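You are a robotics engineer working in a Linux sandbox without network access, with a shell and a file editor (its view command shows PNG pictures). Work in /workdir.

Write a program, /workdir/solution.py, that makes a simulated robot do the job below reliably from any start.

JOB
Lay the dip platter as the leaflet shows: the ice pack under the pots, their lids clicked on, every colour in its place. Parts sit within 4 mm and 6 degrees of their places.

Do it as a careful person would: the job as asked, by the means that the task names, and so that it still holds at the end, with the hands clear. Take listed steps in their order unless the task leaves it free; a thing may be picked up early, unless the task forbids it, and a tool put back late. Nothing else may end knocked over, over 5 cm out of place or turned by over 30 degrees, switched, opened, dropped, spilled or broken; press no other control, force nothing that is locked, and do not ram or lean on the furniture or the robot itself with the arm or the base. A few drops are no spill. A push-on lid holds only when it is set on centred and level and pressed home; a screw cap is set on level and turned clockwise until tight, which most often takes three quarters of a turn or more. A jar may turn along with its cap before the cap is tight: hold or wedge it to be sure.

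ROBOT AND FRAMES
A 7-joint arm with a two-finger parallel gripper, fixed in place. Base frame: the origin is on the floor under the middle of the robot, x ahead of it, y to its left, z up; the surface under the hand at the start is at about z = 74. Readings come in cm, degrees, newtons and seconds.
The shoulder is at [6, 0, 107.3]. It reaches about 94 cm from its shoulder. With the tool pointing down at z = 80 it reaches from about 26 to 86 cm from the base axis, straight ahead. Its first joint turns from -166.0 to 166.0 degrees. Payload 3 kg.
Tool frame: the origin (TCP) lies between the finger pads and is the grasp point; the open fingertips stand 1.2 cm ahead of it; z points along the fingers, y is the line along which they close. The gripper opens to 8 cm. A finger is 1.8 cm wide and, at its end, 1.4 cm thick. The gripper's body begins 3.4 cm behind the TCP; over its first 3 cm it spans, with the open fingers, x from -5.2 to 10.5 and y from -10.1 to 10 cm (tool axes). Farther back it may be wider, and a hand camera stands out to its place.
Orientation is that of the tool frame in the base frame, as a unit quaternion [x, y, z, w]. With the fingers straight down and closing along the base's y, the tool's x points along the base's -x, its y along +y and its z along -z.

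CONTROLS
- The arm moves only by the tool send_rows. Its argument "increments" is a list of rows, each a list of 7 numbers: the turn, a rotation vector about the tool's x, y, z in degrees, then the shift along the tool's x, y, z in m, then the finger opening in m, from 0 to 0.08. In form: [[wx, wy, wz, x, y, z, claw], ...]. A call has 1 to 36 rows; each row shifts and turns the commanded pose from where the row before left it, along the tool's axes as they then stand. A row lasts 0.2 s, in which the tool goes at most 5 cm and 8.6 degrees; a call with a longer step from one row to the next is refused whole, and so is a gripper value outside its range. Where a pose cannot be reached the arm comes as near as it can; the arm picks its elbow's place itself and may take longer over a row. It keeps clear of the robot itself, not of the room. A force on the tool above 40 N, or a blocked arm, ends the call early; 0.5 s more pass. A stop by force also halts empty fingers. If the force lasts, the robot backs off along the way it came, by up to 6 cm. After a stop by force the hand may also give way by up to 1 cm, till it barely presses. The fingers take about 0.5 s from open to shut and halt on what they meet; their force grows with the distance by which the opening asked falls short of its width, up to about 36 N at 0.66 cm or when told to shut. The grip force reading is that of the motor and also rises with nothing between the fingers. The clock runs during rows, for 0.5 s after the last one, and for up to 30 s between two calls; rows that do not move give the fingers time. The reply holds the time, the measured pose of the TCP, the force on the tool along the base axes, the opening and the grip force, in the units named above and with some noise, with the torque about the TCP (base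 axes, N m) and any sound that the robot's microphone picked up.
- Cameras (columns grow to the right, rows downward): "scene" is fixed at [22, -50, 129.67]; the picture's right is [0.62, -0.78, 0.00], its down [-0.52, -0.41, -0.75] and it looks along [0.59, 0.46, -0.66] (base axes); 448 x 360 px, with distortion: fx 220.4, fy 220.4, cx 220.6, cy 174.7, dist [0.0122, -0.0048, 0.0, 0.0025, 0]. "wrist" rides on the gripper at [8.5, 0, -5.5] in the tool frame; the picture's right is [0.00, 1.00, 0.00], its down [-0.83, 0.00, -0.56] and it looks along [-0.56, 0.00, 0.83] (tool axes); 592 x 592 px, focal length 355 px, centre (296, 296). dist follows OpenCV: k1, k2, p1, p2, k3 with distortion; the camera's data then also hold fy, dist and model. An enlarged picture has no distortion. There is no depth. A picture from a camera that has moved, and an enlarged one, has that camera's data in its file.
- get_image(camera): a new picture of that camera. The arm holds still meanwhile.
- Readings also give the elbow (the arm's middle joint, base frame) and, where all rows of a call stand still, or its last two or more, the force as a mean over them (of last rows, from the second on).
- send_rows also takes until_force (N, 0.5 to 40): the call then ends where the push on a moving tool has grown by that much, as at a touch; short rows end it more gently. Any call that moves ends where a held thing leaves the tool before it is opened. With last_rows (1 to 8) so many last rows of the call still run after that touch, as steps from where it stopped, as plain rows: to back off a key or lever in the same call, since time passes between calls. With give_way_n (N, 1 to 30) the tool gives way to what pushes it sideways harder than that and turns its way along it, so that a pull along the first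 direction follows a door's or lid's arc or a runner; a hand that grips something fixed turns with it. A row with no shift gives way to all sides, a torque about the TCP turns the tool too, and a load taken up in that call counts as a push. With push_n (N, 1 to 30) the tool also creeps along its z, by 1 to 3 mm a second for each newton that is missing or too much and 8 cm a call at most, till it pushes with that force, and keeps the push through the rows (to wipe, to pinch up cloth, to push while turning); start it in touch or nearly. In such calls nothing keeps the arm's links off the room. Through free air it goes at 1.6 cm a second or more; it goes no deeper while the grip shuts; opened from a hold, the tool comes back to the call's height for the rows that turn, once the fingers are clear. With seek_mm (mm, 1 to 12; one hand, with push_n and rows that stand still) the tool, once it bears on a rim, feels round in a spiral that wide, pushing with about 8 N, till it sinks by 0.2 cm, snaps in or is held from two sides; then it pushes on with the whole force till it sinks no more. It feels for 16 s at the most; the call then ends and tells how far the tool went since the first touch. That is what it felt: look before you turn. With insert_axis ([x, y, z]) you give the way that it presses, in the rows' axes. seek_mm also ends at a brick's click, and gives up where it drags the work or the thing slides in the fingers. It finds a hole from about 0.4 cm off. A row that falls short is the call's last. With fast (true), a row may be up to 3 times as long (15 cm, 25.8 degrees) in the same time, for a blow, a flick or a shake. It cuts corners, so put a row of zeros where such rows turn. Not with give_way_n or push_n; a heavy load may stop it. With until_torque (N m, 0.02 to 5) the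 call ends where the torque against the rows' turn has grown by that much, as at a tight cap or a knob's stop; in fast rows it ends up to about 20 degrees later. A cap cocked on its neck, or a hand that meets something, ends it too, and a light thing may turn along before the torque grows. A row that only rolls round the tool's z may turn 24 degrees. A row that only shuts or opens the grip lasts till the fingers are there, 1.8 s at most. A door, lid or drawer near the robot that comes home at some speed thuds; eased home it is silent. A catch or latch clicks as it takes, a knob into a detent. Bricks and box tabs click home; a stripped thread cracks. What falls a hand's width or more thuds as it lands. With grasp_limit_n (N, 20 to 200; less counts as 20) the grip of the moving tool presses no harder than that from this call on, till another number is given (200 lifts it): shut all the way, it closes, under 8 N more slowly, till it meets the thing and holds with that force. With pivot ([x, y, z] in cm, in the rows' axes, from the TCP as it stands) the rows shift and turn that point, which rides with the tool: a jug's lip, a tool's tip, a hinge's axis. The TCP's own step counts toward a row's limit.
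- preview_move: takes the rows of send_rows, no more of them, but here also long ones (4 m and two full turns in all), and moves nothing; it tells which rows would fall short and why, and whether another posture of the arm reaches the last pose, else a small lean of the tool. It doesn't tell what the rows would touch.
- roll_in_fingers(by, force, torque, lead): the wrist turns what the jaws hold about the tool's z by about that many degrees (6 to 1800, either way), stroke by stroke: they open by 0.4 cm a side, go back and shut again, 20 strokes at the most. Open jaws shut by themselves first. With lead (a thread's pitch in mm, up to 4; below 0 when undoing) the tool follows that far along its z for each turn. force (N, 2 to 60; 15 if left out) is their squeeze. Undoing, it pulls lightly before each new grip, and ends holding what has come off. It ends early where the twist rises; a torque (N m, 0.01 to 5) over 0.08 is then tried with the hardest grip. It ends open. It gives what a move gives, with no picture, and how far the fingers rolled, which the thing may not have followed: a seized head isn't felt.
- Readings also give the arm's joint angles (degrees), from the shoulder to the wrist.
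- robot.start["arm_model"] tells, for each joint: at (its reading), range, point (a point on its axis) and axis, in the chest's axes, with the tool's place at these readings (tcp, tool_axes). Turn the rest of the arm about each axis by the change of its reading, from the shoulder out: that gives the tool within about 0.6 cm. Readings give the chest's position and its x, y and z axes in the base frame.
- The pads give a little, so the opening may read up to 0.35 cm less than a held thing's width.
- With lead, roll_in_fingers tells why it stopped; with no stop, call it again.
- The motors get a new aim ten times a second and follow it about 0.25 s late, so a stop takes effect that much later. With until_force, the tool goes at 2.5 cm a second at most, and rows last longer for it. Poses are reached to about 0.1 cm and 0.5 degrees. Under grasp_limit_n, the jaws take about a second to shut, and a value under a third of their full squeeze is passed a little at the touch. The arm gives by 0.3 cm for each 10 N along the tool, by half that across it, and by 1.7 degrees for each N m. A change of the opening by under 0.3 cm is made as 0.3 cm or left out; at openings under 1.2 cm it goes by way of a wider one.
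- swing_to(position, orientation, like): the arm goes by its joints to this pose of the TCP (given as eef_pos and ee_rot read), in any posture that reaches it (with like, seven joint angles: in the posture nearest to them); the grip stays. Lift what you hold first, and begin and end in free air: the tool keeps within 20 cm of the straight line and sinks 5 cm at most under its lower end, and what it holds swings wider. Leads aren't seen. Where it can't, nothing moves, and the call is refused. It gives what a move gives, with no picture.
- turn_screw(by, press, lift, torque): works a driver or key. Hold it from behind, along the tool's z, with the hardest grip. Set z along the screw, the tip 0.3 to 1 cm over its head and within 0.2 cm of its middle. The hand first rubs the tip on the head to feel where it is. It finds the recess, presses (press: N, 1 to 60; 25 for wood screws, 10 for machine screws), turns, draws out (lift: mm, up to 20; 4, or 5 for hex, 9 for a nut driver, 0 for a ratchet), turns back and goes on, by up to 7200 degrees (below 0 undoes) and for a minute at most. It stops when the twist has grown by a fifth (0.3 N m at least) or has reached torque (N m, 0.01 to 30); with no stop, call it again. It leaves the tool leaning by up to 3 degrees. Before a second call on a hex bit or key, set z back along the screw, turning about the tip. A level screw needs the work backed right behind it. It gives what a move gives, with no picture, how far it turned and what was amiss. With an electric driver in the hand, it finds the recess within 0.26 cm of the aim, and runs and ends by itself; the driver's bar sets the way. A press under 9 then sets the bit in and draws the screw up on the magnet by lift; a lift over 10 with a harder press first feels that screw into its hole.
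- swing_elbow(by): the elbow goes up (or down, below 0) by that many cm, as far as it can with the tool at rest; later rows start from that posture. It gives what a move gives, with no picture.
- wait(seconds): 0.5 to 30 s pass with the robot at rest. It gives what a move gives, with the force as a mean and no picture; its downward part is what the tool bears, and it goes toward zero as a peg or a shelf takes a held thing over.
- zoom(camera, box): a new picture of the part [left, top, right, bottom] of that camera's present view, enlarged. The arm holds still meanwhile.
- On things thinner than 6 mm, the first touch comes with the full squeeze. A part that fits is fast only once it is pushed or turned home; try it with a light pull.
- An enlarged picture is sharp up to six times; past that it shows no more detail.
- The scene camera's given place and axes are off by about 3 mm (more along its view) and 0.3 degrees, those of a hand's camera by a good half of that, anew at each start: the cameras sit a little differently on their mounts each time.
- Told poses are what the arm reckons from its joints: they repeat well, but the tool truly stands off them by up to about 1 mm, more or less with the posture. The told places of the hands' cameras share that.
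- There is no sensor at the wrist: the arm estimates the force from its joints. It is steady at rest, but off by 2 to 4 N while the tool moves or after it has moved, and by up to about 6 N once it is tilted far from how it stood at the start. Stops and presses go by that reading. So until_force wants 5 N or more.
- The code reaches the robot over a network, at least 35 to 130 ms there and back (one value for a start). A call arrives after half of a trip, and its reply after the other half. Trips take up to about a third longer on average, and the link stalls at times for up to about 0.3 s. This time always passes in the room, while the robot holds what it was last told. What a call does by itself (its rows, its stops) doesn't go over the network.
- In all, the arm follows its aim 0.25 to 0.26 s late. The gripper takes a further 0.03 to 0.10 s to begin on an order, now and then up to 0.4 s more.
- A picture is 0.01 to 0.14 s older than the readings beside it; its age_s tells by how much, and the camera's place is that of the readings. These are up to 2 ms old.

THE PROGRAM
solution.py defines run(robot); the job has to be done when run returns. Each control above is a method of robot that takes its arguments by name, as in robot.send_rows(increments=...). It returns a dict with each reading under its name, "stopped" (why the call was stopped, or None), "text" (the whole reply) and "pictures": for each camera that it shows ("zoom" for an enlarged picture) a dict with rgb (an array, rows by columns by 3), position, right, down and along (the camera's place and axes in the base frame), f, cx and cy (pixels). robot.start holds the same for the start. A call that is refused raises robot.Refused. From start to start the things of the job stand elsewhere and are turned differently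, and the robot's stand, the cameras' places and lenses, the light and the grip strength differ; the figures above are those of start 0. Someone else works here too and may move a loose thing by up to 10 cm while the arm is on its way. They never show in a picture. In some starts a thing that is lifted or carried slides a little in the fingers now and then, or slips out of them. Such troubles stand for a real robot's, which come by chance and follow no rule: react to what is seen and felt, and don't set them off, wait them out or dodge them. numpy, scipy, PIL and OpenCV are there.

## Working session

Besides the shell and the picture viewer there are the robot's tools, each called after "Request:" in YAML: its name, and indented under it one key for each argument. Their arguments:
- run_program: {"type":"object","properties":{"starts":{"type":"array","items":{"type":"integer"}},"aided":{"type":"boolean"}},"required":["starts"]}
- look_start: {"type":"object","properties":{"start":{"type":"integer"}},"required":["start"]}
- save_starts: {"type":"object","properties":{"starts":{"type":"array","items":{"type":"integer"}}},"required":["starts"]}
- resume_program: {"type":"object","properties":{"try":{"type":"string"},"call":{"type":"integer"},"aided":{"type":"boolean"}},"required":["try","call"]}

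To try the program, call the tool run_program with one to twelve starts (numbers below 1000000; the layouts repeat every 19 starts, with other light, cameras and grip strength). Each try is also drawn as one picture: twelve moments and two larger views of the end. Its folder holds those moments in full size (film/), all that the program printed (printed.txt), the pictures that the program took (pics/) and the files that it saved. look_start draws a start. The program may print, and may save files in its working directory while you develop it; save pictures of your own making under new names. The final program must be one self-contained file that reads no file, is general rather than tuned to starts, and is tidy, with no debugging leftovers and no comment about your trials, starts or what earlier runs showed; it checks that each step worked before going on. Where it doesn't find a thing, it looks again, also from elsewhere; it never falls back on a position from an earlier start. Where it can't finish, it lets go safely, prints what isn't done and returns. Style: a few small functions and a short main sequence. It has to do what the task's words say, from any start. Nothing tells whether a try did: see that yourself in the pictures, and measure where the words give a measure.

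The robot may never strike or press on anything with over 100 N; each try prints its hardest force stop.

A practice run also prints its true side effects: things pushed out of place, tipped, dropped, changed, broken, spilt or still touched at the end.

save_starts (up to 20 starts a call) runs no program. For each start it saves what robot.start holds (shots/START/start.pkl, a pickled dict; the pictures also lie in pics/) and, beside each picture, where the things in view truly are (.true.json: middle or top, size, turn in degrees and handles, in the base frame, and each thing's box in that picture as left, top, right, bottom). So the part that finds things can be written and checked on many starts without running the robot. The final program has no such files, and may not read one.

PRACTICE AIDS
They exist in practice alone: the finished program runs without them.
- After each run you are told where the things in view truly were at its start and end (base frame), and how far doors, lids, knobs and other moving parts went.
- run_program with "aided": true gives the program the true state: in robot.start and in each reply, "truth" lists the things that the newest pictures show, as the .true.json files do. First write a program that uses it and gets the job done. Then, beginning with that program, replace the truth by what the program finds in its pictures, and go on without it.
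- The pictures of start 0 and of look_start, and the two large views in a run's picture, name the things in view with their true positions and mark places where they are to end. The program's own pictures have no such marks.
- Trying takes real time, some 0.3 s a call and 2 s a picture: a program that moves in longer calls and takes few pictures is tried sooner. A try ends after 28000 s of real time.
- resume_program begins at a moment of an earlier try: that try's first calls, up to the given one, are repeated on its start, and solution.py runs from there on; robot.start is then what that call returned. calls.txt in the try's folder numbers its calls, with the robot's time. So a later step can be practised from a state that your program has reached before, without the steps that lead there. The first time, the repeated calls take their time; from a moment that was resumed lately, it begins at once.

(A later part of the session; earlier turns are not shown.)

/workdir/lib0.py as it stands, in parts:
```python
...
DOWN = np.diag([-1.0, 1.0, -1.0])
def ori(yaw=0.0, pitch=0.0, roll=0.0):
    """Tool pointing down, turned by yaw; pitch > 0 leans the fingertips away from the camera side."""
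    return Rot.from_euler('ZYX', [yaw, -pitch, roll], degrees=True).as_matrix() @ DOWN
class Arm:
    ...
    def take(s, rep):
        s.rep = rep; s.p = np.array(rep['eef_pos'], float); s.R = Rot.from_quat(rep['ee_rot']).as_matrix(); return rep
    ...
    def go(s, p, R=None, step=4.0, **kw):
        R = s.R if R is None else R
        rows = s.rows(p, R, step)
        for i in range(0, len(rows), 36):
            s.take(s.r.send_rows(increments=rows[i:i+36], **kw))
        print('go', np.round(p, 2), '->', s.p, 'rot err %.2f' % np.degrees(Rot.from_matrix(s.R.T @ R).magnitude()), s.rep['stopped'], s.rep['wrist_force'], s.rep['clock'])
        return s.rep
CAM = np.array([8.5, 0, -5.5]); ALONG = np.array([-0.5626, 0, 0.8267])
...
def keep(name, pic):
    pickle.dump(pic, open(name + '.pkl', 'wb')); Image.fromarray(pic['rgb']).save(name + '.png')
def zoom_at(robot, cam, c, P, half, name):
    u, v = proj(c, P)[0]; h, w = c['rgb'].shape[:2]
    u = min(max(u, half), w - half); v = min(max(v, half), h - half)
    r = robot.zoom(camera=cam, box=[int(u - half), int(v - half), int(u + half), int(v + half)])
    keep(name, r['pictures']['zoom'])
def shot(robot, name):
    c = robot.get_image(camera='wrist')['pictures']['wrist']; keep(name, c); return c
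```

```bash
cd /workdir && cat > mont.py <<'EOF'
import sys
from PIL import Image, ImageDraw
def mont(files, out, cols=3, size=592, rot=0):
    rows=(len(files)+cols-1)//cols
    W=Image.new('RGB',(size*cols,size*rows))
    for i,f in enumerate(files):
        im=Image.open(f).convert('RGB'); s=size/max(im.size); im=im.resize((int(im.size[0]*s),int(im.size[1]*s)),Image.LANCZOS).rotate(rot)
        ImageDraw.Draw(im).text((3,3),f.split('/')[-1],fill=(255,0,255))
        W.paste(im,((i%cols)*size,(i//cols)*size))
    W.save(out,quality=90)
if __name__=='__main__':
    mont(sys.argv[4:],sys.argv[1],int(sys.argv[2]),int(sys.argv[3]))
EOF
R=runs/004_start0; python3 mont.py view/a.png 3 592 $R/h0.png $R/h1.png $R/h2.png $R/h3.png $R/h4.png $R/closed.png; python3 mont.py view/b.png 3 592 $R/p0.png $R/p0z0.png $R/p0z1.png $R/p0z2.png $R/p1.png $R/p1z2.png;  python3 mont.py view/c.png 3 592 $R/l0.png $R/l0z0.png $R/l1.png $R/l2.png $R/r0z0.png $R/r0z1.png $R/r1z0.png $R/r1z1.png $R/r1z2.png
```

```text
(no output)
```

View /workdir/view/a.png

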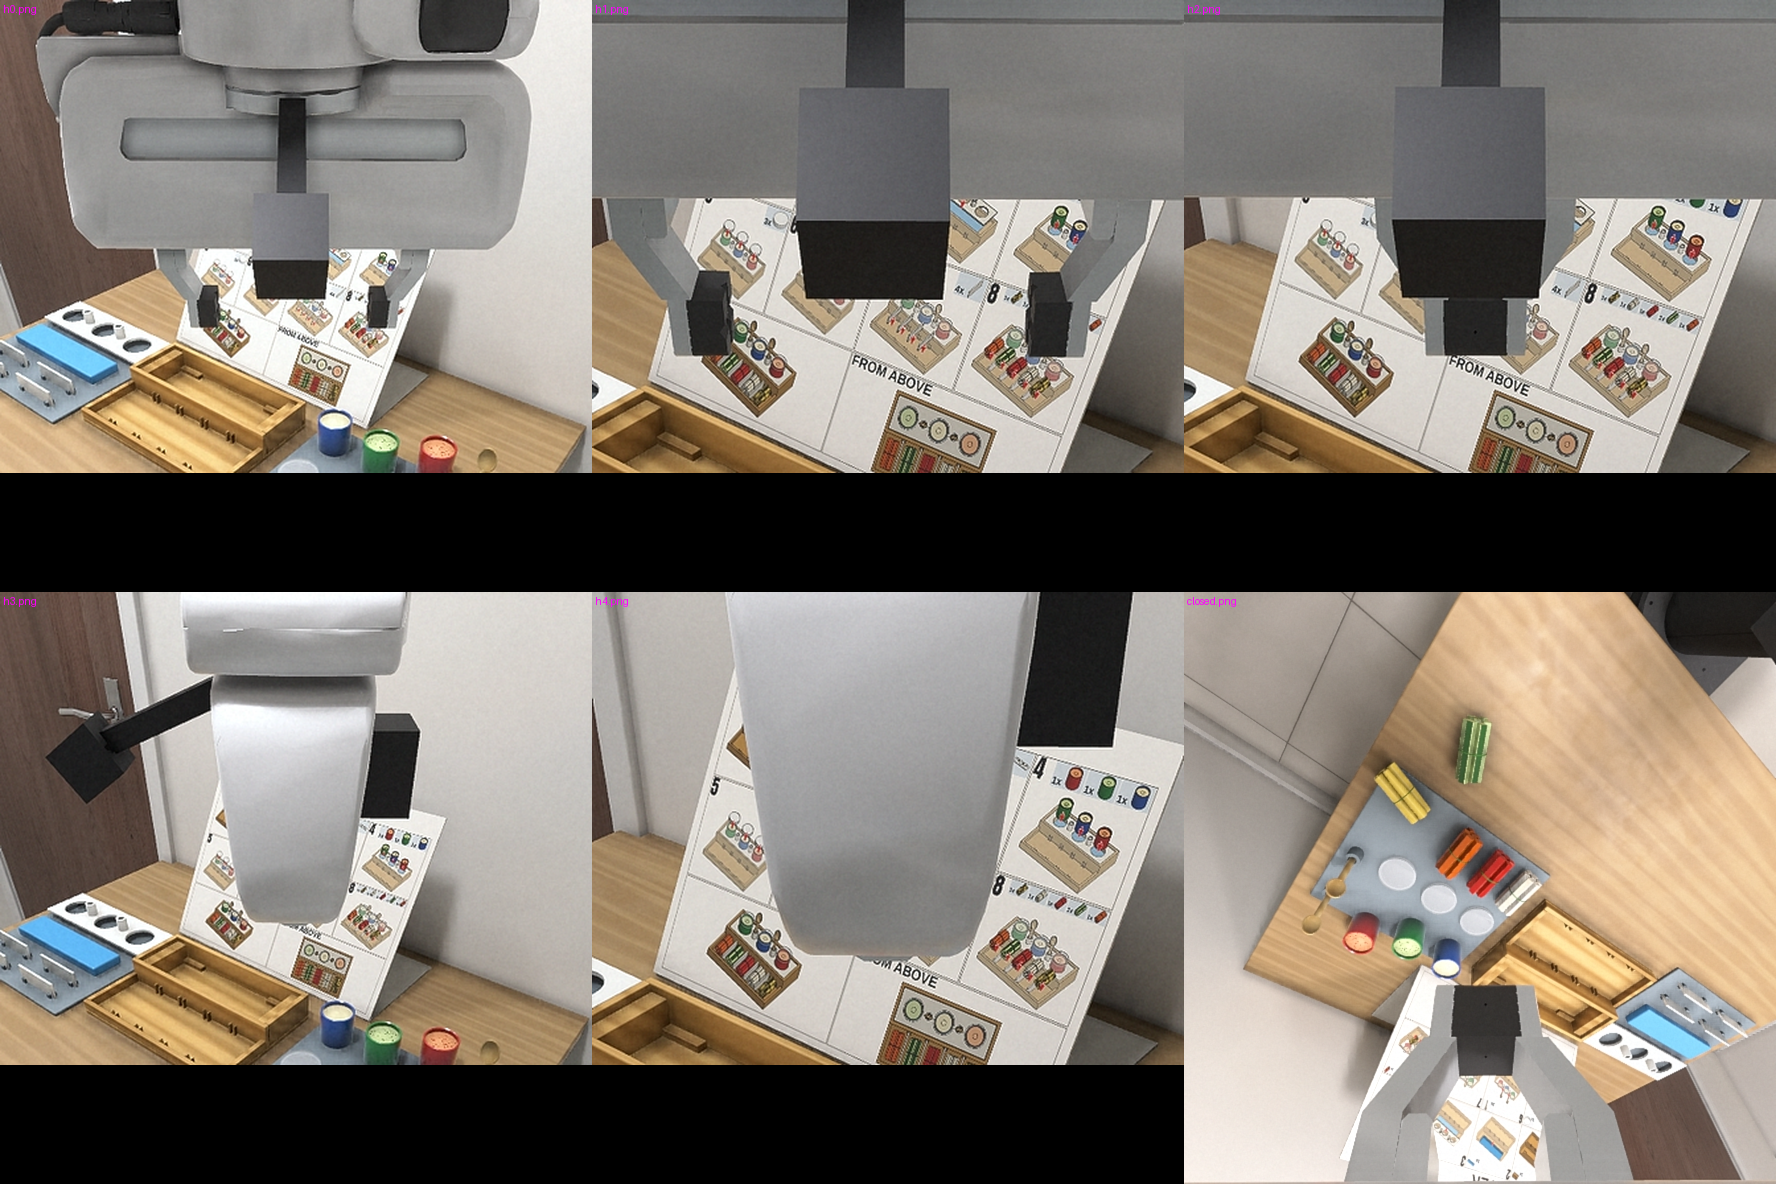

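View /workdir/view/b.png

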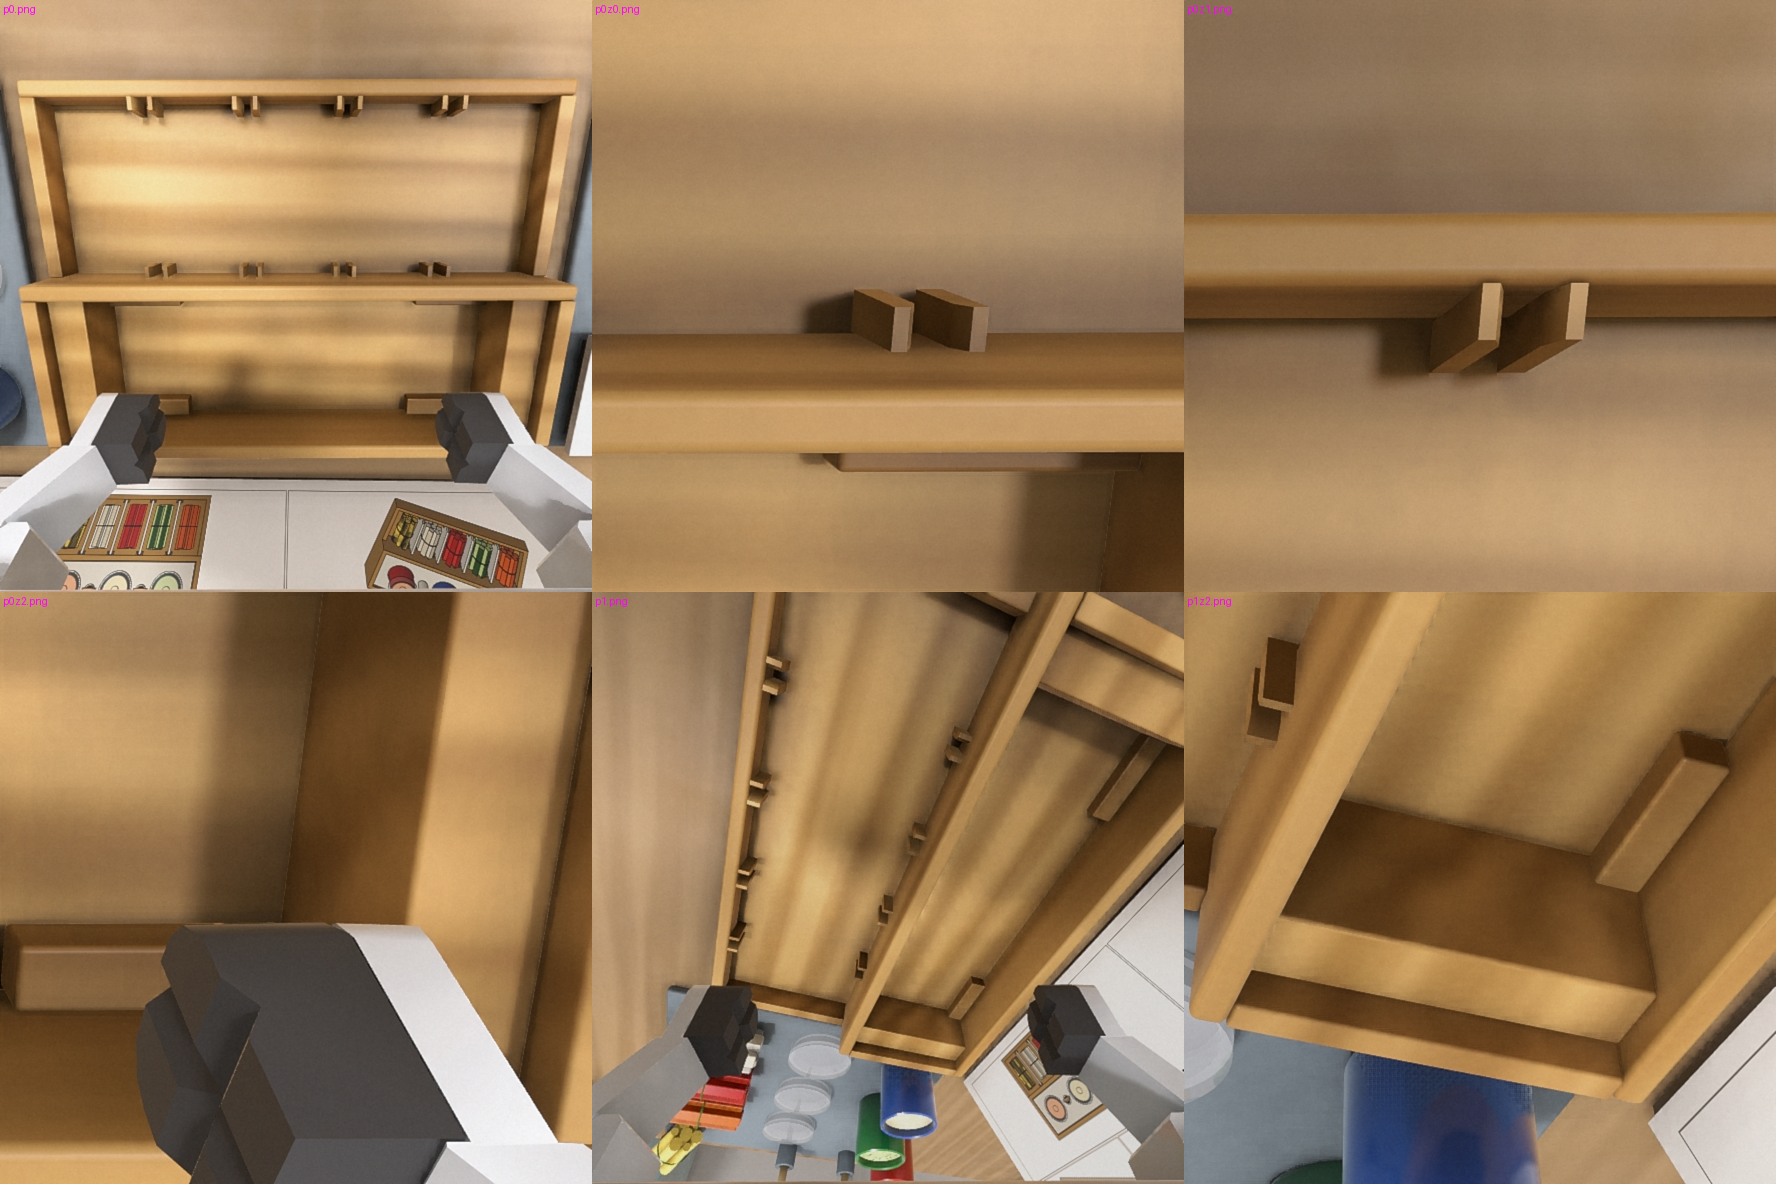

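View /workdir/view/c.png

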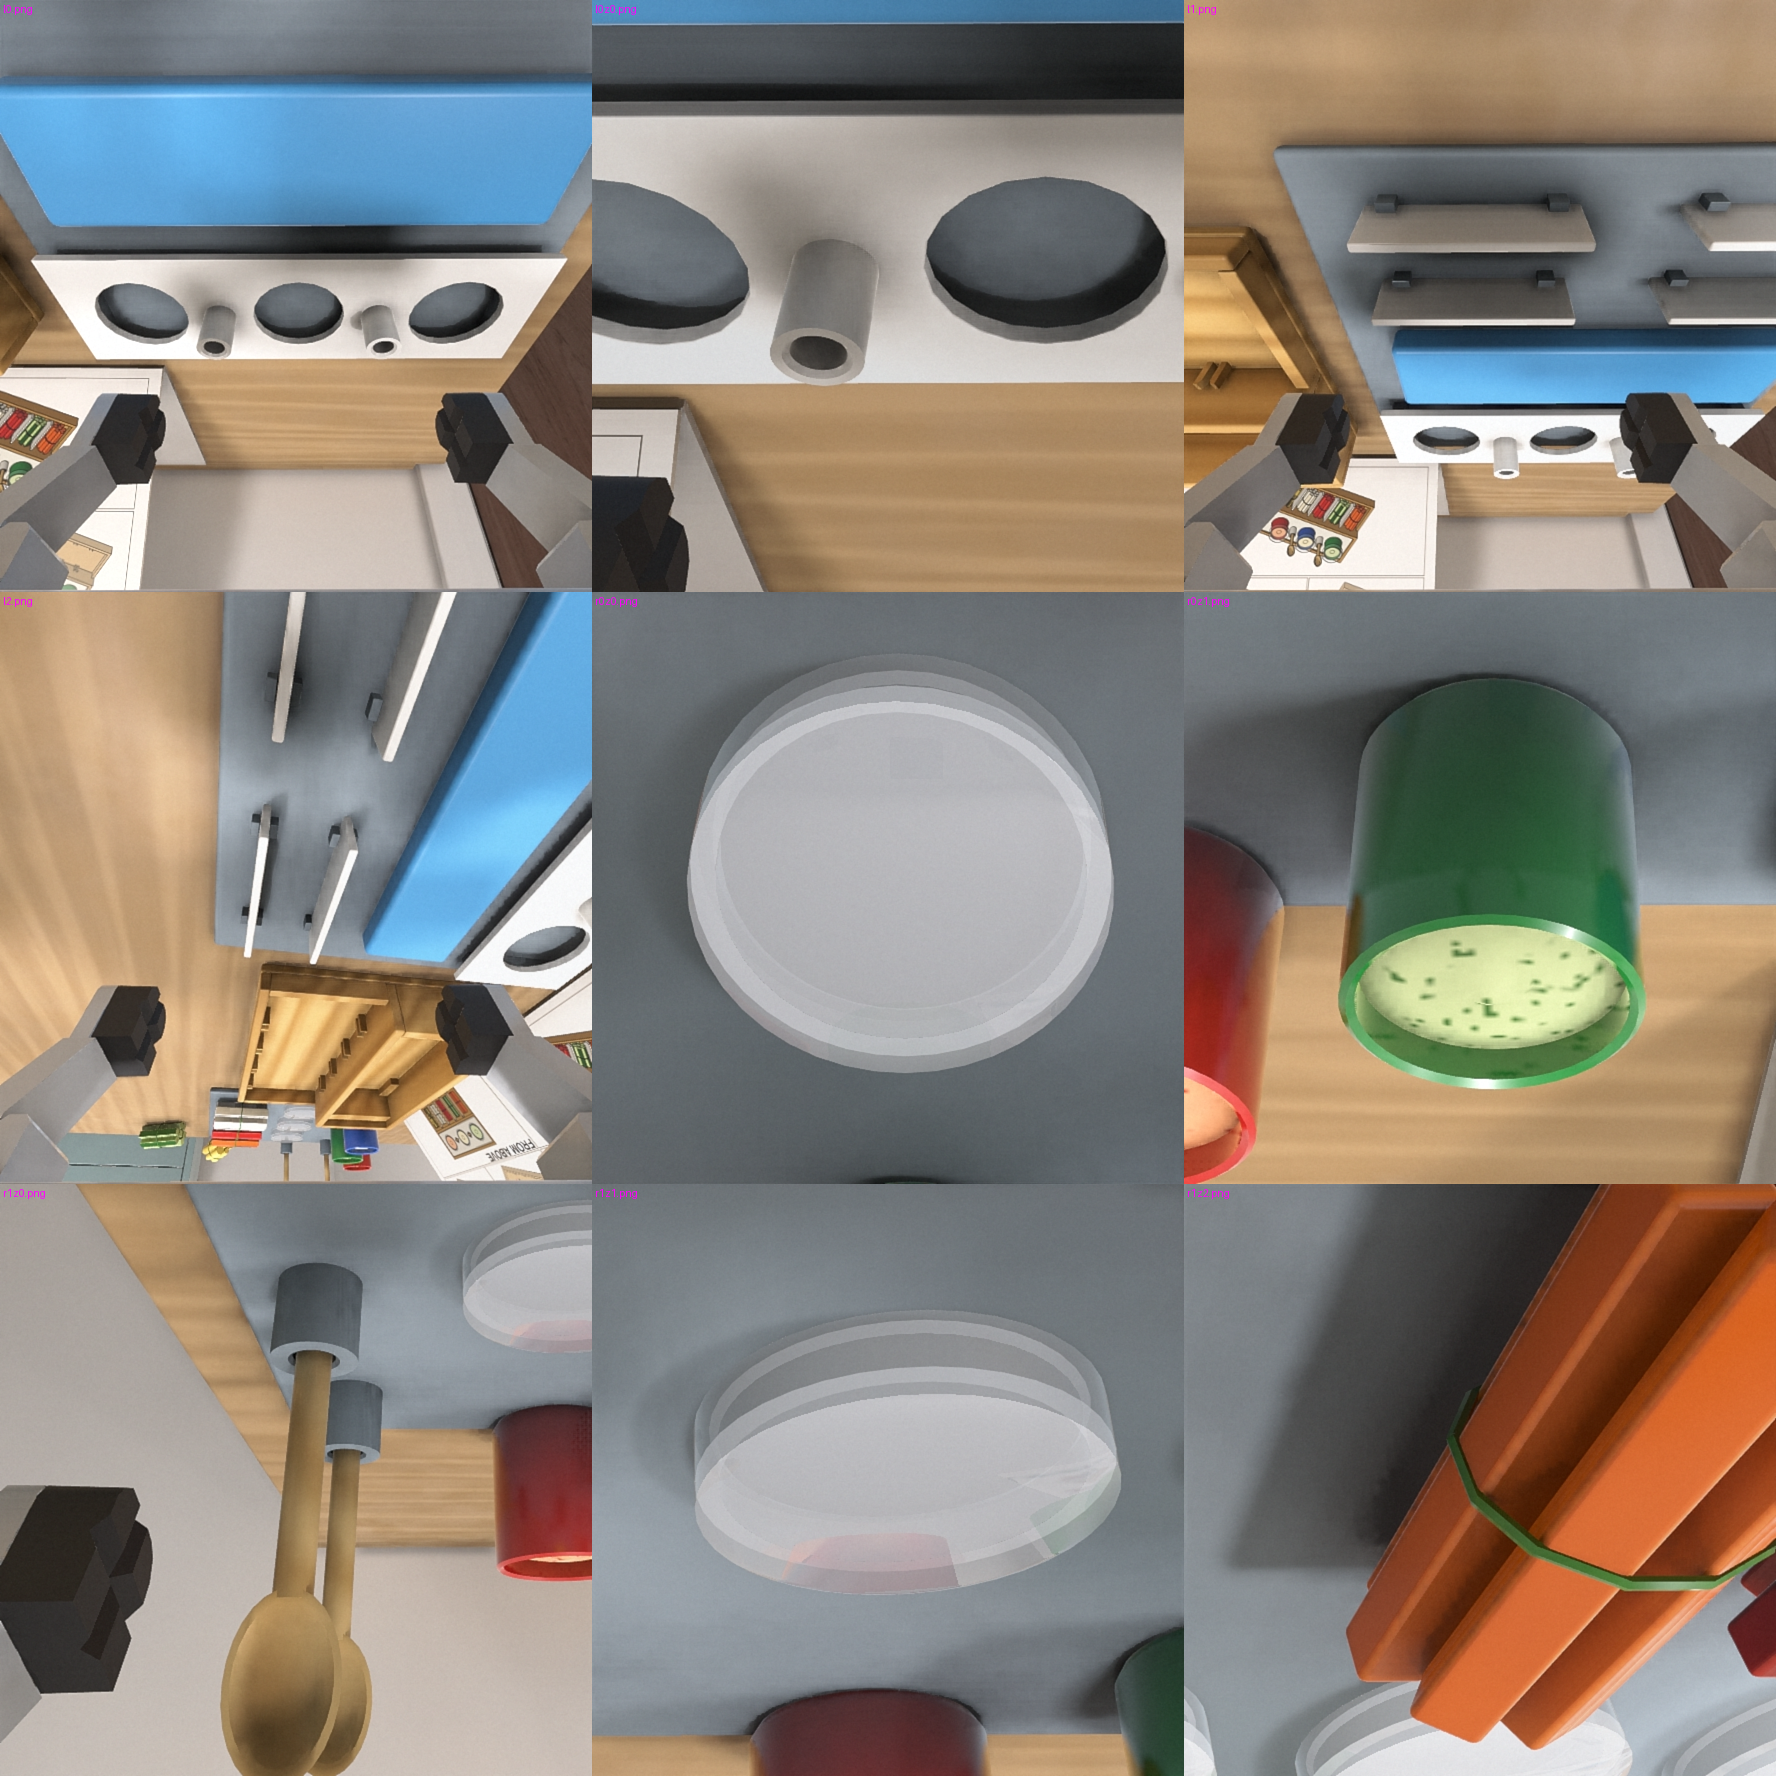

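```bash
cd /workdir && cat > off.py <<'EOF'
import pickle, numpy as np, cv2
from PIL import Image
def load(p):
    d = pickle.load(open(p, 'rb'))
    if 'pictures' in d: d = d['pictures']; d = d.get('zoom', d.get('wrist'))
    return d
def ray(c, u, v):
    return c['along'] + (u - c['cx']) / c['f'] * c['right'] + (v - c['cy']) / c['f'] * c['down']
def bp(c, u, v, z):
    d = ray(c, u, v); return c['position'] + d * (z - c['position'][2]) / d[2]
def bpx(c, u, v, x, ax=0):
    d = ray(c, u, v); return c['position'] + d * (x - c['position'][ax]) / d[ax]
def tri(obs):
    A = np.zeros((3, 3)); b = np.zeros(3)
    for c, u, v in obs:
        d = ray(c, u, v); d /= np.linalg.norm(d); M = np.eye(3) - np.outer(d, d); A += M; b += M @ c['position']
    return np.linalg.solve(A, b)
EOF
python3 -c "
from off import *
np.set_printoptions(precision=2,suppress=True)
R='runs/004_start0/'
O=np.array([67.8,5.5,74])
p0=load(R+'p0.pkl'); p1=load(R+'p1.pkl'); z0=load(R+'p0z0.pkl'); z1=load(R+'p0z1.pkl'); z2=load(R+'p0z2.pkl'); q=load(R+'p1z2.pkl')
print(p0['position'],p1['position'])
for u,v in [(20,287),(576,285),(22,302),(574,300),(37,303),(559,301),(296,458)]: print('top',u,v,bp(p0,u,v,78.8)-O)
print('front corner',tri([(p0,18,82),(p1,712-592,985-592)])-O)
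for z in (76.4,76.6,76.8):
  print(z,[ (bp(p0,u,v,z)-O) for u,v in [(18,82),(576,80),(37,98),(560,96)]])
for z in (74.6,74.8):
  print(z,[ (bp(p0,u,v,z)-O) for u,v in [(55,112),(538,110),(77,274),(518,272),(114,305),(478,305)]])
print('rib floor',[bp(z1,u-1184,v,74.8)-O for u,v in [(1430,374),(1448,374),(1497,373),(1518,373),(1300,318)]])
print('rib top',[bpx(z1,u-1184,v,67.8-9.2)-O for u,v in [(1483,283),(1502,283),(1571,283),(1589,283)]])
print('rib top2',[bpx(z0,u-592,v,67.8)-O for u,v in [(891,351),(907,351),(970,351),(985,351)]])
print('rib floor2',[bp(z0,u-592,v,74.8)-O for u,v in [(854,290),(867,290),(917,290),(932,290),(700,334)]])
print('ledge',[bpx(q,u-1184,v-592,67.8+9.2)-O for u,v in [(1655,992),(1620,1042),(1640,892),(1728,767),(1727,742)]])
print('guide',[bp(q,u-1184,v-592,75.6)-O for u,v in [(1597,882),(1640,892),(1728,767),(1683,755)]])
print('ledge floor',[bp(q,u-1184,v-592,74.8)-O for u,v in [(1340,801),(1592,855),(1680,732),(1727,742)]])
"

```

```text
[63.91  5.51 96.05] [63.01 16.02 93.49]
top 20 287 [  0.01 -13.74   4.8 ]
top 576 285 [-0.21 13.91  4.8 ]
top 22 302 [  0.78 -13.78   4.8 ]
top 574 300 [ 0.56 13.96  4.8 ]
top 37 303 [  0.83 -13.03   4.8 ]
top 559 301 [ 0.62 13.22  4.8 ]
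top 296 458 [9.85 0.05 4.8 ]
front corner [-10.47 -15.32   0.26]
76.4 [array([ -9.88, -13.83,   2.4 ]), array([-10.07,  13.83,   2.4 ]), array([ -9.16, -13.01,   2.4 ]), array([-9.35, 13.17,  2.4 ])]
76.6 [array([ -9.81, -13.69,   2.6 ]), array([-10.  ,  13.69,   2.6 ]), array([ -9.11, -12.88,   2.6 ]), array([-9.29, 13.03,  2.6 ])]
76.8 [array([ -9.75, -13.55,   2.8 ]), array([-9.94, 13.54,  2.8 ]), array([ -9.05, -12.74,   2.8 ]), array([-9.24, 12.9 ,  2.8 ])]
74.6 [array([ -8.95, -13.33,   0.6 ]), array([-9.15, 13.29,  0.6 ]), array([  0.13, -13.43,   0.6 ]), array([-0.11, 13.59,  0.6 ]), array([  2.09, -11.4 ,   0.6 ]), array([ 1.99, 11.41,  0.6 ])]
74.8 [array([ -8.9, -13.2,   0.8]), array([-9.1 , 13.16,  0.8 ]), array([  0.09, -13.31,   0.8 ]), array([-0.15, 13.46,  0.8 ]), array([  2.03, -11.29,   0.8 ]), array([ 1.94, 11.31,  0.8 ])]
rib floor [array([-8.72,  7.4 ,  0.8 ]), array([-8.72,  7.63,  0.8 ]), array([-8.73,  8.27,  0.8 ]), array([-8.74,  8.54,  0.8 ]), array([-9.37,  5.66,  0.8 ])]
rib top [array([-9.2 ,  7.18,  2.93]), array([-9.2 ,  7.4 ,  2.93]), array([-9.2 ,  8.19,  2.94]), array([-9.2 ,  8.39,  2.94])]
rib top2 [array([0.  , 7.71, 1.71]), array([0.  , 7.93, 1.7 ]), array([0.  , 8.81, 1.69]), array([0.  , 9.02, 1.68])]
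rib floor2 [array([-0.71,  7.44,  0.8 ]), array([-0.71,  7.63,  0.8 ]), array([-0.71,  8.34,  0.8 ]), array([-0.71,  8.55,  0.8 ]), array([-0.06,  5.28,  0.8 ])]
ledge [array([  9.2 , -11.03,   4.02]), array([  9.2 , -12.71,   4.17]), array([  9.2 , -10.86,   1.78]), array([ 9.2 , -6.8 ,  1.59]), array([ 9.2 , -6.61,  1.09])]
guide [array([  8.3 , -11.08,   1.6 ]), array([  9.35, -11.08,   1.6 ]), array([ 9.19, -6.79,  1.6 ]), array([ 8.16, -6.78,  1.6 ])]
ledge floor [array([  2.44, -11.37,   0.8 ]), array([  8.36, -11.21,   0.8 ]), array([ 8.36, -6.94,  0.8 ]), array([ 9.42, -6.88,  0.8 ])]
```

```bash
cd /workdir && cat lib0.py > solution.py; cat >> solution.py <<'EOF'
def run(robot):
    a = Arm(robot)
    P = np.array([66, 5, 90.])
    a.go(P, ori(0))
    def rep(tag):
        print(tag, np.round(a.p - P, 2), np.round(np.degrees(Rot.from_matrix(a.R @ DOWN.T).as_rotvec()), 2), a.rep['wrist_force'], a.rep['clock'])
    def rel(d, w=(0,0,0), n=1, still=0, **kw):
        a.take(robot.send_rows(increments=[[*(np.array(w)/n).tolist(), *(DOWN.T @ np.array(d) / 100/n).tolist(), 0.08]]*n + [[0,0,0,0,0,0,0.08]]*still, **kw)); rep('rel %s %s' % (d, w))
    for k in range(2):
        a.take(robot.wait(seconds=0.5)); rep('wait')
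    for k in range(6): rel([0.03, 0, 0])
    for k in range(6): rel([-0.03, 0, 0])
    for k in range(6): rel([0, 0.05, 0])
    for k in range(6): rel([0, -0.05, 0])
    for k in range(4): rel([0, 0, 0], [0, 0, 0.2])
    for k in range(4): rel([0, 0, 0], [0, 0, -0.2])
    for k in range(6):
        rel([0, 0, 4]); rel([0, 0, -4])
    for k in range(8): rel([0, 0, -0.5], n=2)
    rel([0, 0, 4], still=5)
    for k in range(3):
        rel([0, 0, 4], n=8, until_force=6); rel([0, 0, -4], n=8, until_force=6)
    print(robot.preview_move(increments=[[0,0,0,-0.25,0,0,0.08]]))
EOF
```

```text
(no output)
```

Request:
run_program:
  starts: [0]

```text
start 0: the program ran to its end; ended at 63 s after 63 calls; force stops 0; side effects: none; picture: runs/005_start0/film.png
truly, at the start (base frame, cm): bamboo platter middle [67.8, 5.5, 76.4], turned -90.0 degrees; ice pack middle [66.7, 36.0, 75.7], turned -90.0 degrees; pot holder middle [75.5, 36.0, 77.2], turned -90.0 degrees; blue dip pot middle [75.9, -15.0, 77.4], turned -90.0 degrees; green dip pot middle [75.9, -22.5, 77.4], turned -90.0 degrees; red dip pot middle [79.5, -29.1, 77.4], turned 175.0 degrees; dip spoon middle [76.1, -36.5, 80.4], turned -90.0 degrees; dip spoon middle [68.6, -36.5, 80.4], turned -90.0 degrees; white divider middle [60.5, 42.5, 76.2], turned -90.0 degrees; white divider middle [60.5, 29.5, 76.2], turned -90.0 degrees; white divider middle [56.5, 42.5, 76.2], turned -90.0 degrees; white divider middle [56.5, 29.5, 76.2], turned -90.0 degrees; carrot bundle middle [58.7, -25.0, 76.5], turned -90.0 degrees; cucumber bundle middle [46.6, -31.8, 75.7], turned 118.0 degrees; red pepper bundle middle [58.7, -19.5, 76.5], turned -90.0 degrees; white radish bundle middle [58.7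, -14.0, 76.5], turned -90.0 degrees
truly, at the end (base frame, cm): bamboo platter middle [67.8, 5.5, 76.4], turned -90.0 degrees; ice pack middle [66.7, 36.0, 75.7], turned -90.0 degrees; pot holder middle [75.5, 36.0, 77.2], turned -90.0 degrees; blue dip pot middle [75.9, -15.0, 77.4], turned -90.0 degrees; green dip pot middle [75.9, -22.5, 77.4], turned -90.0 degrees; red dip pot middle [79.5, -29.1, 77.4], turned 175.0 degrees; dip spoon middle [76.1, -36.5, 80.4], turned -90.0 degrees; dip spoon middle [68.6, -36.5, 80.4], turned -90.0 degrees; white divider middle [60.5, 42.5, 76.2], turned -90.0 degrees; white divider middle [60.5, 29.5, 76.2], turned -90.0 degrees; white divider middle [56.5, 42.5, 76.2], turned -90.0 degrees; white divider middle [56.5, 29.5, 76.2], turned -90.0 degrees; carrot bundle middle [58.7, -25.0, 76.5], turned -90.0 degrees; cucumber bundle middle [46.6, -31.8, 75.7], turned 118.0 degrees; red pepper bundle middle [58.7, -19.5, 76.5], turned -90.0 degrees; white radish bundle middle [58.7, -14.0, 76.5], turned -90.0 degrees
   -0.11  0.  ] [0.6, -0.8, -1.2] 30.6
rel [0, 0, -4] (0, 0, 0) [0.08 0.01 0.07] [ 0.   -0.11  0.  ] [0.9, -1.6, -0.8] 31.4
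rel [0, 0, 4] (0, 0, 0) [-0.06 -0.05  4.05] [ 0.   -0.11  0.11] [-1.1, -0.4, -1.3] 32.2
rel [0, 0, -4] (0, 0, 0) [ 0.08 -0.02  0.09] [ 0.   -0.11  0.  ] [0.2, -1.2, -0.3] 33.0
rel [0, 0, 4] (0, 0, 0) [-0.04 -0.08  4.03] [0.   0.   0.11] [0.7, 0.0, -1.6] 33.8
rel [0, 0, -4] (0, 0, 0) [ 0.08 -0.02  0.04] [ 0.   -0.11  0.  ] [-0.4, -1.4, -0.4] 34.6
rel [0, 0, 4] (0, 0, 0) [-0.08 -0.08  4.05] [ 0.   -0.11  0.11] [1.0, -0.3, -0.7] 35.4
rel [0, 0, -4] (0, 0, 0) [ 0.04 -0.05  0.11] [ 0.   -0.11  0.  ] [0.5, -1.6, -0.5] 36.2
rel [0, 0, 4] (0, 0, 0) [-0.04 -0.03  4.02] [0.   0.   0.11] [1.0, 0.2, -1.9] 37.0
rel [0, 0, -4] (0, 0, 0) [ 0.05 -0.02  0.13] [ 0.   -0.11  0.  ] [-0.5, -1.8, -0.8] 37.8
rel [0, 0, 4] (0, 0, 0) [ 0.   -0.03  4.08] [ 0.   -0.11  0.  ] [0.6, -0.5, -1.2] 38.8
rel [0, 0, -4] (0, 0, 0) [ 0.04 -0.03  0.01] [0. 0. 0.] [1.2, -0.8, -1.0] 39.8
rel [0, 0, -0.5] (0, 0, 0) [ 0.03  0.03 -0.5 ] [0. 0. 0.] [0.4, -1.0, -0.3] 40.8
rel [0, 0, -0.5] (0, 0, 0) [-0.02 -0.03 -1.01] [0. 0. 0.] [0.1, -1.4, -0.2] 41.8
rel [0, 0, -0.5] (0, 0, 0) [ 0.01  0.01 -1.47] [0. 0. 0.] [1.0, -0.8, -0.1] 42.8
rel [0, 0, -0.5] (0, 0, 0) [-0.01  0.   -1.98] [0. 0. 0.] [-0.3, -1.1, -0.7] 43.8
rel [0, 0, -0.5] (0, 0, 0) [ 0.01  0.   -2.5 ] [0. 0. 0.] [0.4, -0.1, -0.4] 44.8
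rel [0, 0, -0.5] (0, 0, 0) [ 0.01  0.   -3.  ] [0. 0. 0.] [0.8, -0.6, -0.1] 45.8
rel [0, 0, -0.5] (0, 0, 0) [ 0.    0.02 -3.46] [0. 0. 0.] [0.2, -1.3, -1.1] 46.8
rel [0, 0, -0.5] (0, 0, 0) [ 0.04  0.02 -3.96] [0. 0. 0.] [0.1, 0.9, -0.4] 47.8
rel [0, 0, 4] (0, 0, 0) [-0.02 -0.05  0.02] [0. 0. 0.] [0.6, -0.4, -1.7] 49.6
rel [0, 0, 4] (0, 0, 0) [-0.04 -0.01  4.01] [0. 0. 0.] [2.2, 0.1, -0.5] 51.8
rel [0, 0, -4] (0, 0, 0) [0.01 0.   0.02] [0. 0. 0.] [0.2, -0.7, 0.8] 54.0
rel [0, 0, 4] (0, 0, 0) [-0.02  0.    4.01] [0. 0. 0.] [-0.2, -0.2, -1.3] 56.3
rel [0, 0, -4] (0, 0, 0) [-0.02 -0.05 -0.02] [0. 0. 0.] [0.5, -1.6, 0.5] 58.5
rel [0, 0, 4] (0, 0, 0) [-0.04 -0.04  4.01] [0. 0. 0.] [1.0, 0.4, -1.8] 60.7
rel [0, 0, -4] (0, 0, 0) [ 0.01 -0.04  0.  ] [0. 0. 0.] [0.3, -1.8, -0.3] 62.9
{'stopped': None, 'text': 'would fall short: row 1 (row 1: the arm is stretched; short by 4.5 cm and 0.0 degrees; no clear posture reaches the last pose from here)', 'would fall short': 'row 1 (row 1: the arm is stretched; short by 4.5 cm and 0.0 degrees; no clear posture reaches the last pose from here)', 'pictures': {}}
```

```bash
cd /workdir && head -40 runs/005_start0/printed.txt | cut -c1-100
```

```text
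go [66.  5. 90.] -> [66.    4.92 90.04] rot err 0.11 None [-0.8, -0.3, -0.1] 1.6
wait [-0.05 -0.07  0.03] [0.   0.   0.11] [0.3, -1.4, -0.3] 2.7
wait [-0.05 -0.07  0.02] [0.   0.   0.11] [0.4, -1.5, -0.3] 3.8
rel [0.03, 0, 0] (0, 0, 0) [0.04 0.01 0.  ] [0.   0.   0.11] [0.7, -0.8, 0.2] 4.6
rel [0.03, 0, 0] (0, 0, 0) [ 0.03  0.   -0.01] [0. 0. 0.] [0.8, -0.8, 0.2] 5.4
rel [0.03, 0, 0] (0, 0, 0) [0.03 0.   0.  ] [0. 0. 0.] [0.7, -0.8, 0.2] 6.2
rel [0.03, 0, 0] (0, 0, 0) [ 0.1  -0.08  0.06] [0. 0. 0.] [-0.6, -0.8, -0.1] 7.0
rel [0.03, 0, 0] (0, 0, 0) [ 0.18 -0.01 -0.01] [0.   0.   0.11] [0.2, -1.3, -0.2] 7.8
rel [0.03, 0, 0] (0, 0, 0) [ 0.17 -0.02 -0.01] [0. 0. 0.] [0.1, -1.4, -0.2] 8.6
rel [-0.03, 0, 0] (0, 0, 0) [ 0.17 -0.02 -0.01] [0.   0.   0.11] [0.2, -1.5, -0.2] 9.4
rel [-0.03, 0, 0] (0, 0, 0) [ 0.17 -0.02 -0.01] [0. 0. 0.] [0.2, -1.5, -0.2] 10.3
rel [-0.03, 0, 0] (0, 0, 0) [ 0.09 -0.07  0.02] [0. 0. 0.] [1.1, -0.9, -0.1] 11.1
rel [-0.03, 0, 0] (0, 0, 0) [ 0.1  -0.06  0.03] [0.   0.   0.11] [1.1, -0.9, -0.2] 11.9
rel [-0.03, 0, 0] (0, 0, 0) [ 0.04 -0.01  0.03] [0.   0.   0.11] [0.3, -0.8, -0.6] 12.7
rel [-0.03, 0, 0] (0, 0, 0) [ 0.04 -0.02  0.04] [0. 0. 0.] [0.3, -0.7, -0.6] 13.5
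rel [0, 0.05, 0] (0, 0, 0) [ 0.04 -0.01  0.03] [0. 0. 0.] [0.2, -0.7, -0.6] 14.3
rel [0, 0.05, 0] (0, 0, 0) [-0.03  0.1   0.01] [0.   0.   0.11] [0.8, -1.6, 0.1] 15.1
rel [0, 0.05, 0] (0, 0, 0) [-0.02  0.09  0.02] [0.   0.   0.11] [0.7, -1.6, 0.0] 15.9
rel [0, 0.05, 0] (0, 0, 0) [0.06 0.15 0.04] [0.   0.   0.11] [0.2, -0.1, -0.4] 16.7
rel [0, 0.05, 0] (0, 0, 0) [-0.03  0.24 -0.01] [0.   0.   0.11] [1.0, -1.0, -0.2] 17.5
rel [0, 0.05, 0] (0, 0, 0) [-0.02  0.23  0.  ] [0. 0. 0.] [1.0, -0.9, -0.2] 18.3
rel [0, -0.05, 0] (0, 0, 0) [-0.02  0.23 -0.01] [0.   0.   0.11] [1.0, -1.0, -0.2] 19.1
rel [0, -0.05, 0] (0, 0, 0) [-0.02  0.23 -0.01] [0.   0.   0.11] [1.0, -1.0, -0.3] 19.9
rel [0, -0.05, 0] (0, 0, 0) [0.04 0.12 0.02] [0. 0. 0.] [0.8, -0.5, -0.4] 20.7
rel [0, -0.05, 0] (0, 0, 0) [-0.04  0.08 -0.01] [0. 0. 0.] [0.4, -1.5, -0.2] 21.6
rel [0, -0.05, 0] (0, 0, 0) [ 0.03 -0.02  0.01] [0. 0. 0.] [0.3, -1.3, -0.2] 22.4
rel [0, -0.05, 0] (0, 0, 0) [ 0.02 -0.01  0.  ] [0. 0. 0.] [0.2, -1.2, -0.2] 23.2
rel [0, 0, 0] [0, 0, 0.2] [ 0.02 -0.01  0.  ] [0. 0. 0.] [0.2, -1.2, -0.1] 24.0
rel [0, 0, 0] [0, 0, 0.2] [ 0.02 -0.01  0.  ] [ 0.    0.   -0.46] [-0.3, -0.6, -0.4] 24.8
rel [0, 0, 0] [0, 0, 0.2] [ 0.02 -0.01  0.  ] [ 0.    0.   -0.34] [-0.3, -0.6, -0.4] 25.6
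rel [0, 0, 0] [0, 0, 0.2] [ 0.02 -0.02  0.  ] [ 0.    0.   -1.03] [1.0, -0.8, 0.2] 26.4
rel [0, 0, 0] [0, 0, -0.2] [ 0.02 -0.01  0.  ] [ 0.    0.   -0.46] [0.6, 0.2, 0.5] 27.2
rel [0, 0, 0] [0, 0, -0.2] [ 0.03 -0.01  0.  ] [ 0.    0.   -0.46] [0.6, 0.3, 0.5] 28.0
rel [0, 0, 0] [0, 0, -0.2] [ 0.03 -0.01  0.  ] [ 0.    0.   -0.46] [0.6, 0.2, 0.5] 28.8
rel [0, 0, 0] [0, 0, -0.2] [ 0.03 -0.01  0.01] [0. 0. 0.] [-0.9, -0.6, -0.8] 29.6
rel [0, 0, 4] (0, 0, 0) [-0.01 -0.03  4.06] [ 0.   -0.11  0.  ] [0.6, -0.8, -1.2] 30.6
rel [0, 0, -4] (0, 0, 0) [0.08 0.01 0.07] [ 0.   -0.11  0.  ] [0.9, -1.6, -0.8] 31.4
rel [0, 0, 4] (0, 0, 0) [-0.06 -0.05  4.05] [ 0.   -0.11  0.11] [-1.1, -0.4, -1.3] 32.2
rel [0, 0, -4] (0, 0, 0) [ 0.08 -0.02  0.09] [ 0.   -0.11  0.  ] [0.2, -1.2, -0.3] 33.0
rel [0, 0, 4] (0, 0, 0) [-0.04 -0.08  4.03] [0.   0.   0.11] [0.7, 0.0, -1.6] 33.8
```

```bash
cd /workdir && cat lib0.py > solution.py; cat >> solution.py <<'EOF'
def zoom(robot, box, name):
    keep(name, robot.zoom(camera='wrist', box=box)['pictures']['zoom'])
def aimcam(a, T, dist, yaw, pitch):
    R = ori(yaw, pitch)
    a.go(np.array(T) - R @ ALONG * dist - R @ CAM, R)
def run(robot):
    a = Arm(robot)
    a.go([42, 15, 88], ori(0, -10))
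    for w, boxes in [(0.08, [[0,370,220,590],[372,370,592,590]]), (0.05, [[60,370,280,590],[312,370,532,590]]), (0.02, [[110,370,330,590],[262,370,482,590]])]:
        a.claw = w; a.take(robot.send_rows(increments=[[0,0,0,0,0,0,w]]*3)); print(a.rep['width'])
        for i, b in enumerate(boxes): zoom(robot, b, 'f%d_%d' % (w*100, i))
    a.claw = 0.08
    a.go([60, 30, 96], ori(0))
    for i, (yaw, pitch) in enumerate([(0, -15), (45, -10), (90, -10), (-45, -10), (-90, -5), (0, 15)]):
        aimcam(a, [73, 36, 76], 22, yaw, pitch); shot(robot, 'hold%d' % i)
    a.go([55, 20, 98], ori(0))
    for i, (yaw, pitch) in enumerate([(0, -25), (40, -10), (-40, -10), (0, 12)]):
        aimcam(a, [67, 5.5, 76], 24, yaw, pitch); shot(robot, 'plat%d' % i)
    a.go([55, -10, 100], ori(0))
    for i, (yaw, pitch) in enumerate([(0, -25), (60, -10), (-70, -10), (0, 12)]):
        aimcam(a, [68, -24, 76], 26, yaw, pitch); c = shot(robot, 'right%d' % i)
        zoom_at(robot, 'wrist', c, [67.6, -22.5, 75.5], 60, 'lid%d' % i)
    a.go([55, -20, 98], ori(0))
    aimcam(a, [58.7, -19.5, 76.5], 20, 0, -30); shot(robot, 'bun0')
    a.go([50, -19.5, 92], ori(0, 0)); a.go([50, -19.5, 82], ori(0, 30)); c = shot(robot, 'bun1')
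    zoom_at(robot, 'wrist', c, [55, -19.5, 76.5], 220, 'bun1z')
    a.go([45, -25, 92], ori(0, 0)); aimcam(a, [51, -35, 76.5], 22, -30, -20); shot(robot, 'bun2')
    a.go([45, -25, 92], ori(0, 0)); aimcam(a, [46.6, -31.8, 76], 17, 28, 15); shot(robot, 'bun3')
    a.go([50, -25, 98], ori(0, 0))
EOF
```

```text
(no output)
```

Request:
run_program:
  starts: [0]

```text
start 0: the program ran to its end; ended at 73 s after 59 calls; force stops 0; side effects: none; picture: runs/006_start0/film.png
truly, at the start (base frame, cm): bamboo platter middle [67.8, 5.5, 76.4], turned -90.0 degrees; ice pack middle [66.7, 36.0, 75.7], turned -90.0 degrees; pot holder middle [75.5, 36.0, 77.2], turned -90.0 degrees; blue dip pot middle [75.9, -15.0, 77.4], turned -90.0 degrees; green dip pot middle [75.9, -22.5, 77.4], turned -90.0 degrees; red dip pot middle [79.5, -29.1, 77.4], turned 175.0 degrees; dip spoon middle [76.1, -36.5, 80.4], turned -90.0 degrees; dip spoon middle [68.6, -36.5, 80.4], turned -90.0 degrees; white divider middle [60.5, 42.5, 76.2], turned -90.0 degrees; white divider middle [60.5, 29.5, 76.2], turned -90.0 degrees; white divider middle [56.5, 42.5, 76.2], turned -90.0 degrees; white divider middle [56.5, 29.5, 76.2], turned -90.0 degrees; carrot bundle middle [58.7, -25.0, 76.5], turned -90.0 degrees; cucumber bundle middle [46.6, -31.8, 75.7], turned 118.0 degrees; red pepper bundle middle [58.7, -19.5, 76.5], turned -90.0 degrees; white radish bundle middle [58.7, -14.0, 76.5], turned -90.0 degrees
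truly, at the end (base frame, cm): bamboo platter middle [67.8, 5.5, 76.4], turned -90.0 degrees; ice pack middle [66.7, 36.0, 75.7], turned -90.0 degrees; pot holder middle [75.5, 36.0, 77.2], turned -90.0 degrees; blue dip pot middle [75.9, -15.0, 77.4], turned -90.0 degrees; green dip pot middle [75.9, -22.5, 77.4], turned -90.0 degrees; red dip pot middle [79.5, -29.1, 77.4], turned 175.0 degrees; dip spoon middle [76.1, -36.5, 80.4], turned -90.0 degrees; dip spoon middle [68.6, -36.5, 80.4], turned -90.0 degrees; white divider middle [60.5, 42.5, 76.2], turned -90.0 degrees; white divider middle [60.5, 29.5, 76.2], turned -90.0 degrees; white divider middle [56.5, 42.5, 76.2], turned -90.0 degrees; white divider middle [56.5, 29.5, 76.2], turned -90.0 degrees; carrot bundle middle [58.7, -25.0, 76.5], turned -90.0 degrees; cucumber bundle middle [46.6, -31.8, 75.7], turned 118.0 degrees; red pepper bundle middle [58.7, -19.5, 76.5], turned -90.0 degrees; white radish bundle middle [58.7, -14.0, 76.5], turned -90.0 degrees
go [42 15 88] -> [42.01 15.   88.  ] rot err 0.33 None [0.5, -0.4, -0.2] 1.6
8.01
4.99
2.0
go [60 30 96] -> [60.03 29.97 96.11] rot err 0.43 None [0.4, -0.8, -1.0] 9.6
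go [72.54 36.   89.26] -> [72.54 36.   89.26] rot err 0.44 None [1.1, -1.8, -0.7] 11.6
go [71.86 34.86 89.17] -> [71.81 34.79 89.17] rot err 0.34 None [1.9, 0.2, 0.6] 13.9
go [73.   34.38 89.17] -> [73.05 34.45 89.16] rot err 0.18 None [0.2, -0.4, 0.3] 16.3
go [71.86 37.14 89.17] -> [71.89 37.07 89.25] rot err 0.46 None [0.3, -2.5, -0.7] 21.4
go [73.   38.76 88.98] -> [72.99 38.76 88.94] rot err 0.16 None [0.0, -0.5, -1.8] 23.8
go [65.97 36.   87.25] -> [65.96 35.98 87.23] rot err 0.49 None [0.8, 0.6, -1.8] 27.5
go [55 20 98] -> [54.94 20.01 97.89] rot err 0.49 None [-0.2, 0.5, -0.9] 29.7
go [68.53  5.5  91.11] -> [68.66  5.46 91.19] rot err 0.13 None [1.6, -0.2, 0.9] 31.5
go [65.13  3.93 90.99] -> [65.08  3.88 90.99] rot err 0.49 None [0.8, -0.6, -0.7] 33.8
go [65.13  7.07 90.99] -> [65.11  7.13 90.93] rot err 0.40 None [1.0, -0.2, -1.2] 37.2
go [59.13  5.5  88.99] -> [59.15  5.5  89.07] rot err 0.12 None [1.1, 0.0, -1.4] 39.5
go [ 55 -10 100] -> [55.03 -9.97 99.96] rot err 0.16 None [0.5, -1.2, -1.3] 41.6
go [ 69.21 -24.    93.09] -> [ 69.22 -24.    93.05] rot err 0.18 None [0.4, -1.2, 0.7] 43.5
go [ 66.37 -26.82  92.82] -> [ 66.39 -26.82  92.9 ] rot err 0.08 None [1.2, -1.0, -0.5] 46.7
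go [ 66.89 -20.94  92.82] -> [ 66.88 -20.94  92.74] rot err 0.22 None [0.4, -1.3, -1.3] 51.9
go [ 58.68 -24.    90.37] -> [ 58.69 -23.94  90.4 ] rot err 0.21 None [1.7, -1.4, -1.6] 55.4
go [ 55 -20  98] -> [ 54.97 -20.1   97.91] rot err 0.43 None [0.2, -1.7, -1.1] 57.3
go [ 61.83 -19.5   87.43] -> [ 61.88 -19.39  87.59] rot err 0.37 None [1.2, -1.2, 2.1] 58.9
go [ 50.  -19.5  92. ] -> [ 50.01 -19.51  91.93] rot err 0.28 None [0.5, 0.5, -0.9] 60.8
go [ 50.  -19.5  82. ] -> [ 49.95 -19.49  81.97] rot err 0.19 None [-0.6, -0.5, -1.0] 63.0
go [ 45 -25  92] -> [ 44.98 -25.05  92.  ] rot err 0.36 None [0.5, -0.8, -0.9] 65.8
go [ 51.6  -35.35  89.75] -> [ 51.64 -35.28  89.68] rot err 0.34 None [0.4, -0.7, -1.4] 67.7
go [ 45 -25  92] -> [ 45.03 -24.97  92.03] rot err 0.43 None [0.1, 0.3, -0.8] 69.9
go [ 43.74 -33.32  83.99] -> [ 43.7  -33.28  83.95] rot err 0.41 None [1.1, -0.6, -1.7] 71.5
go [ 50 -25  98] -> [ 50.04 -25.09  98.01] rot err 0.58 None [-0.4, -0.9, -0.9] 73.4
```

```bash
cd /workdir && R=runs/006_start0; python3 mont.py view/a.png 2 592 $R/f8_0.png $R/f8_1.png $R/f2_0.png $R/f2_1.png; python3 mont.py view/b.png 2 592 $R/bun0.png $R/bun1z.png $R/bun2.png $R/bun3.png
```

```text
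(no output)
```

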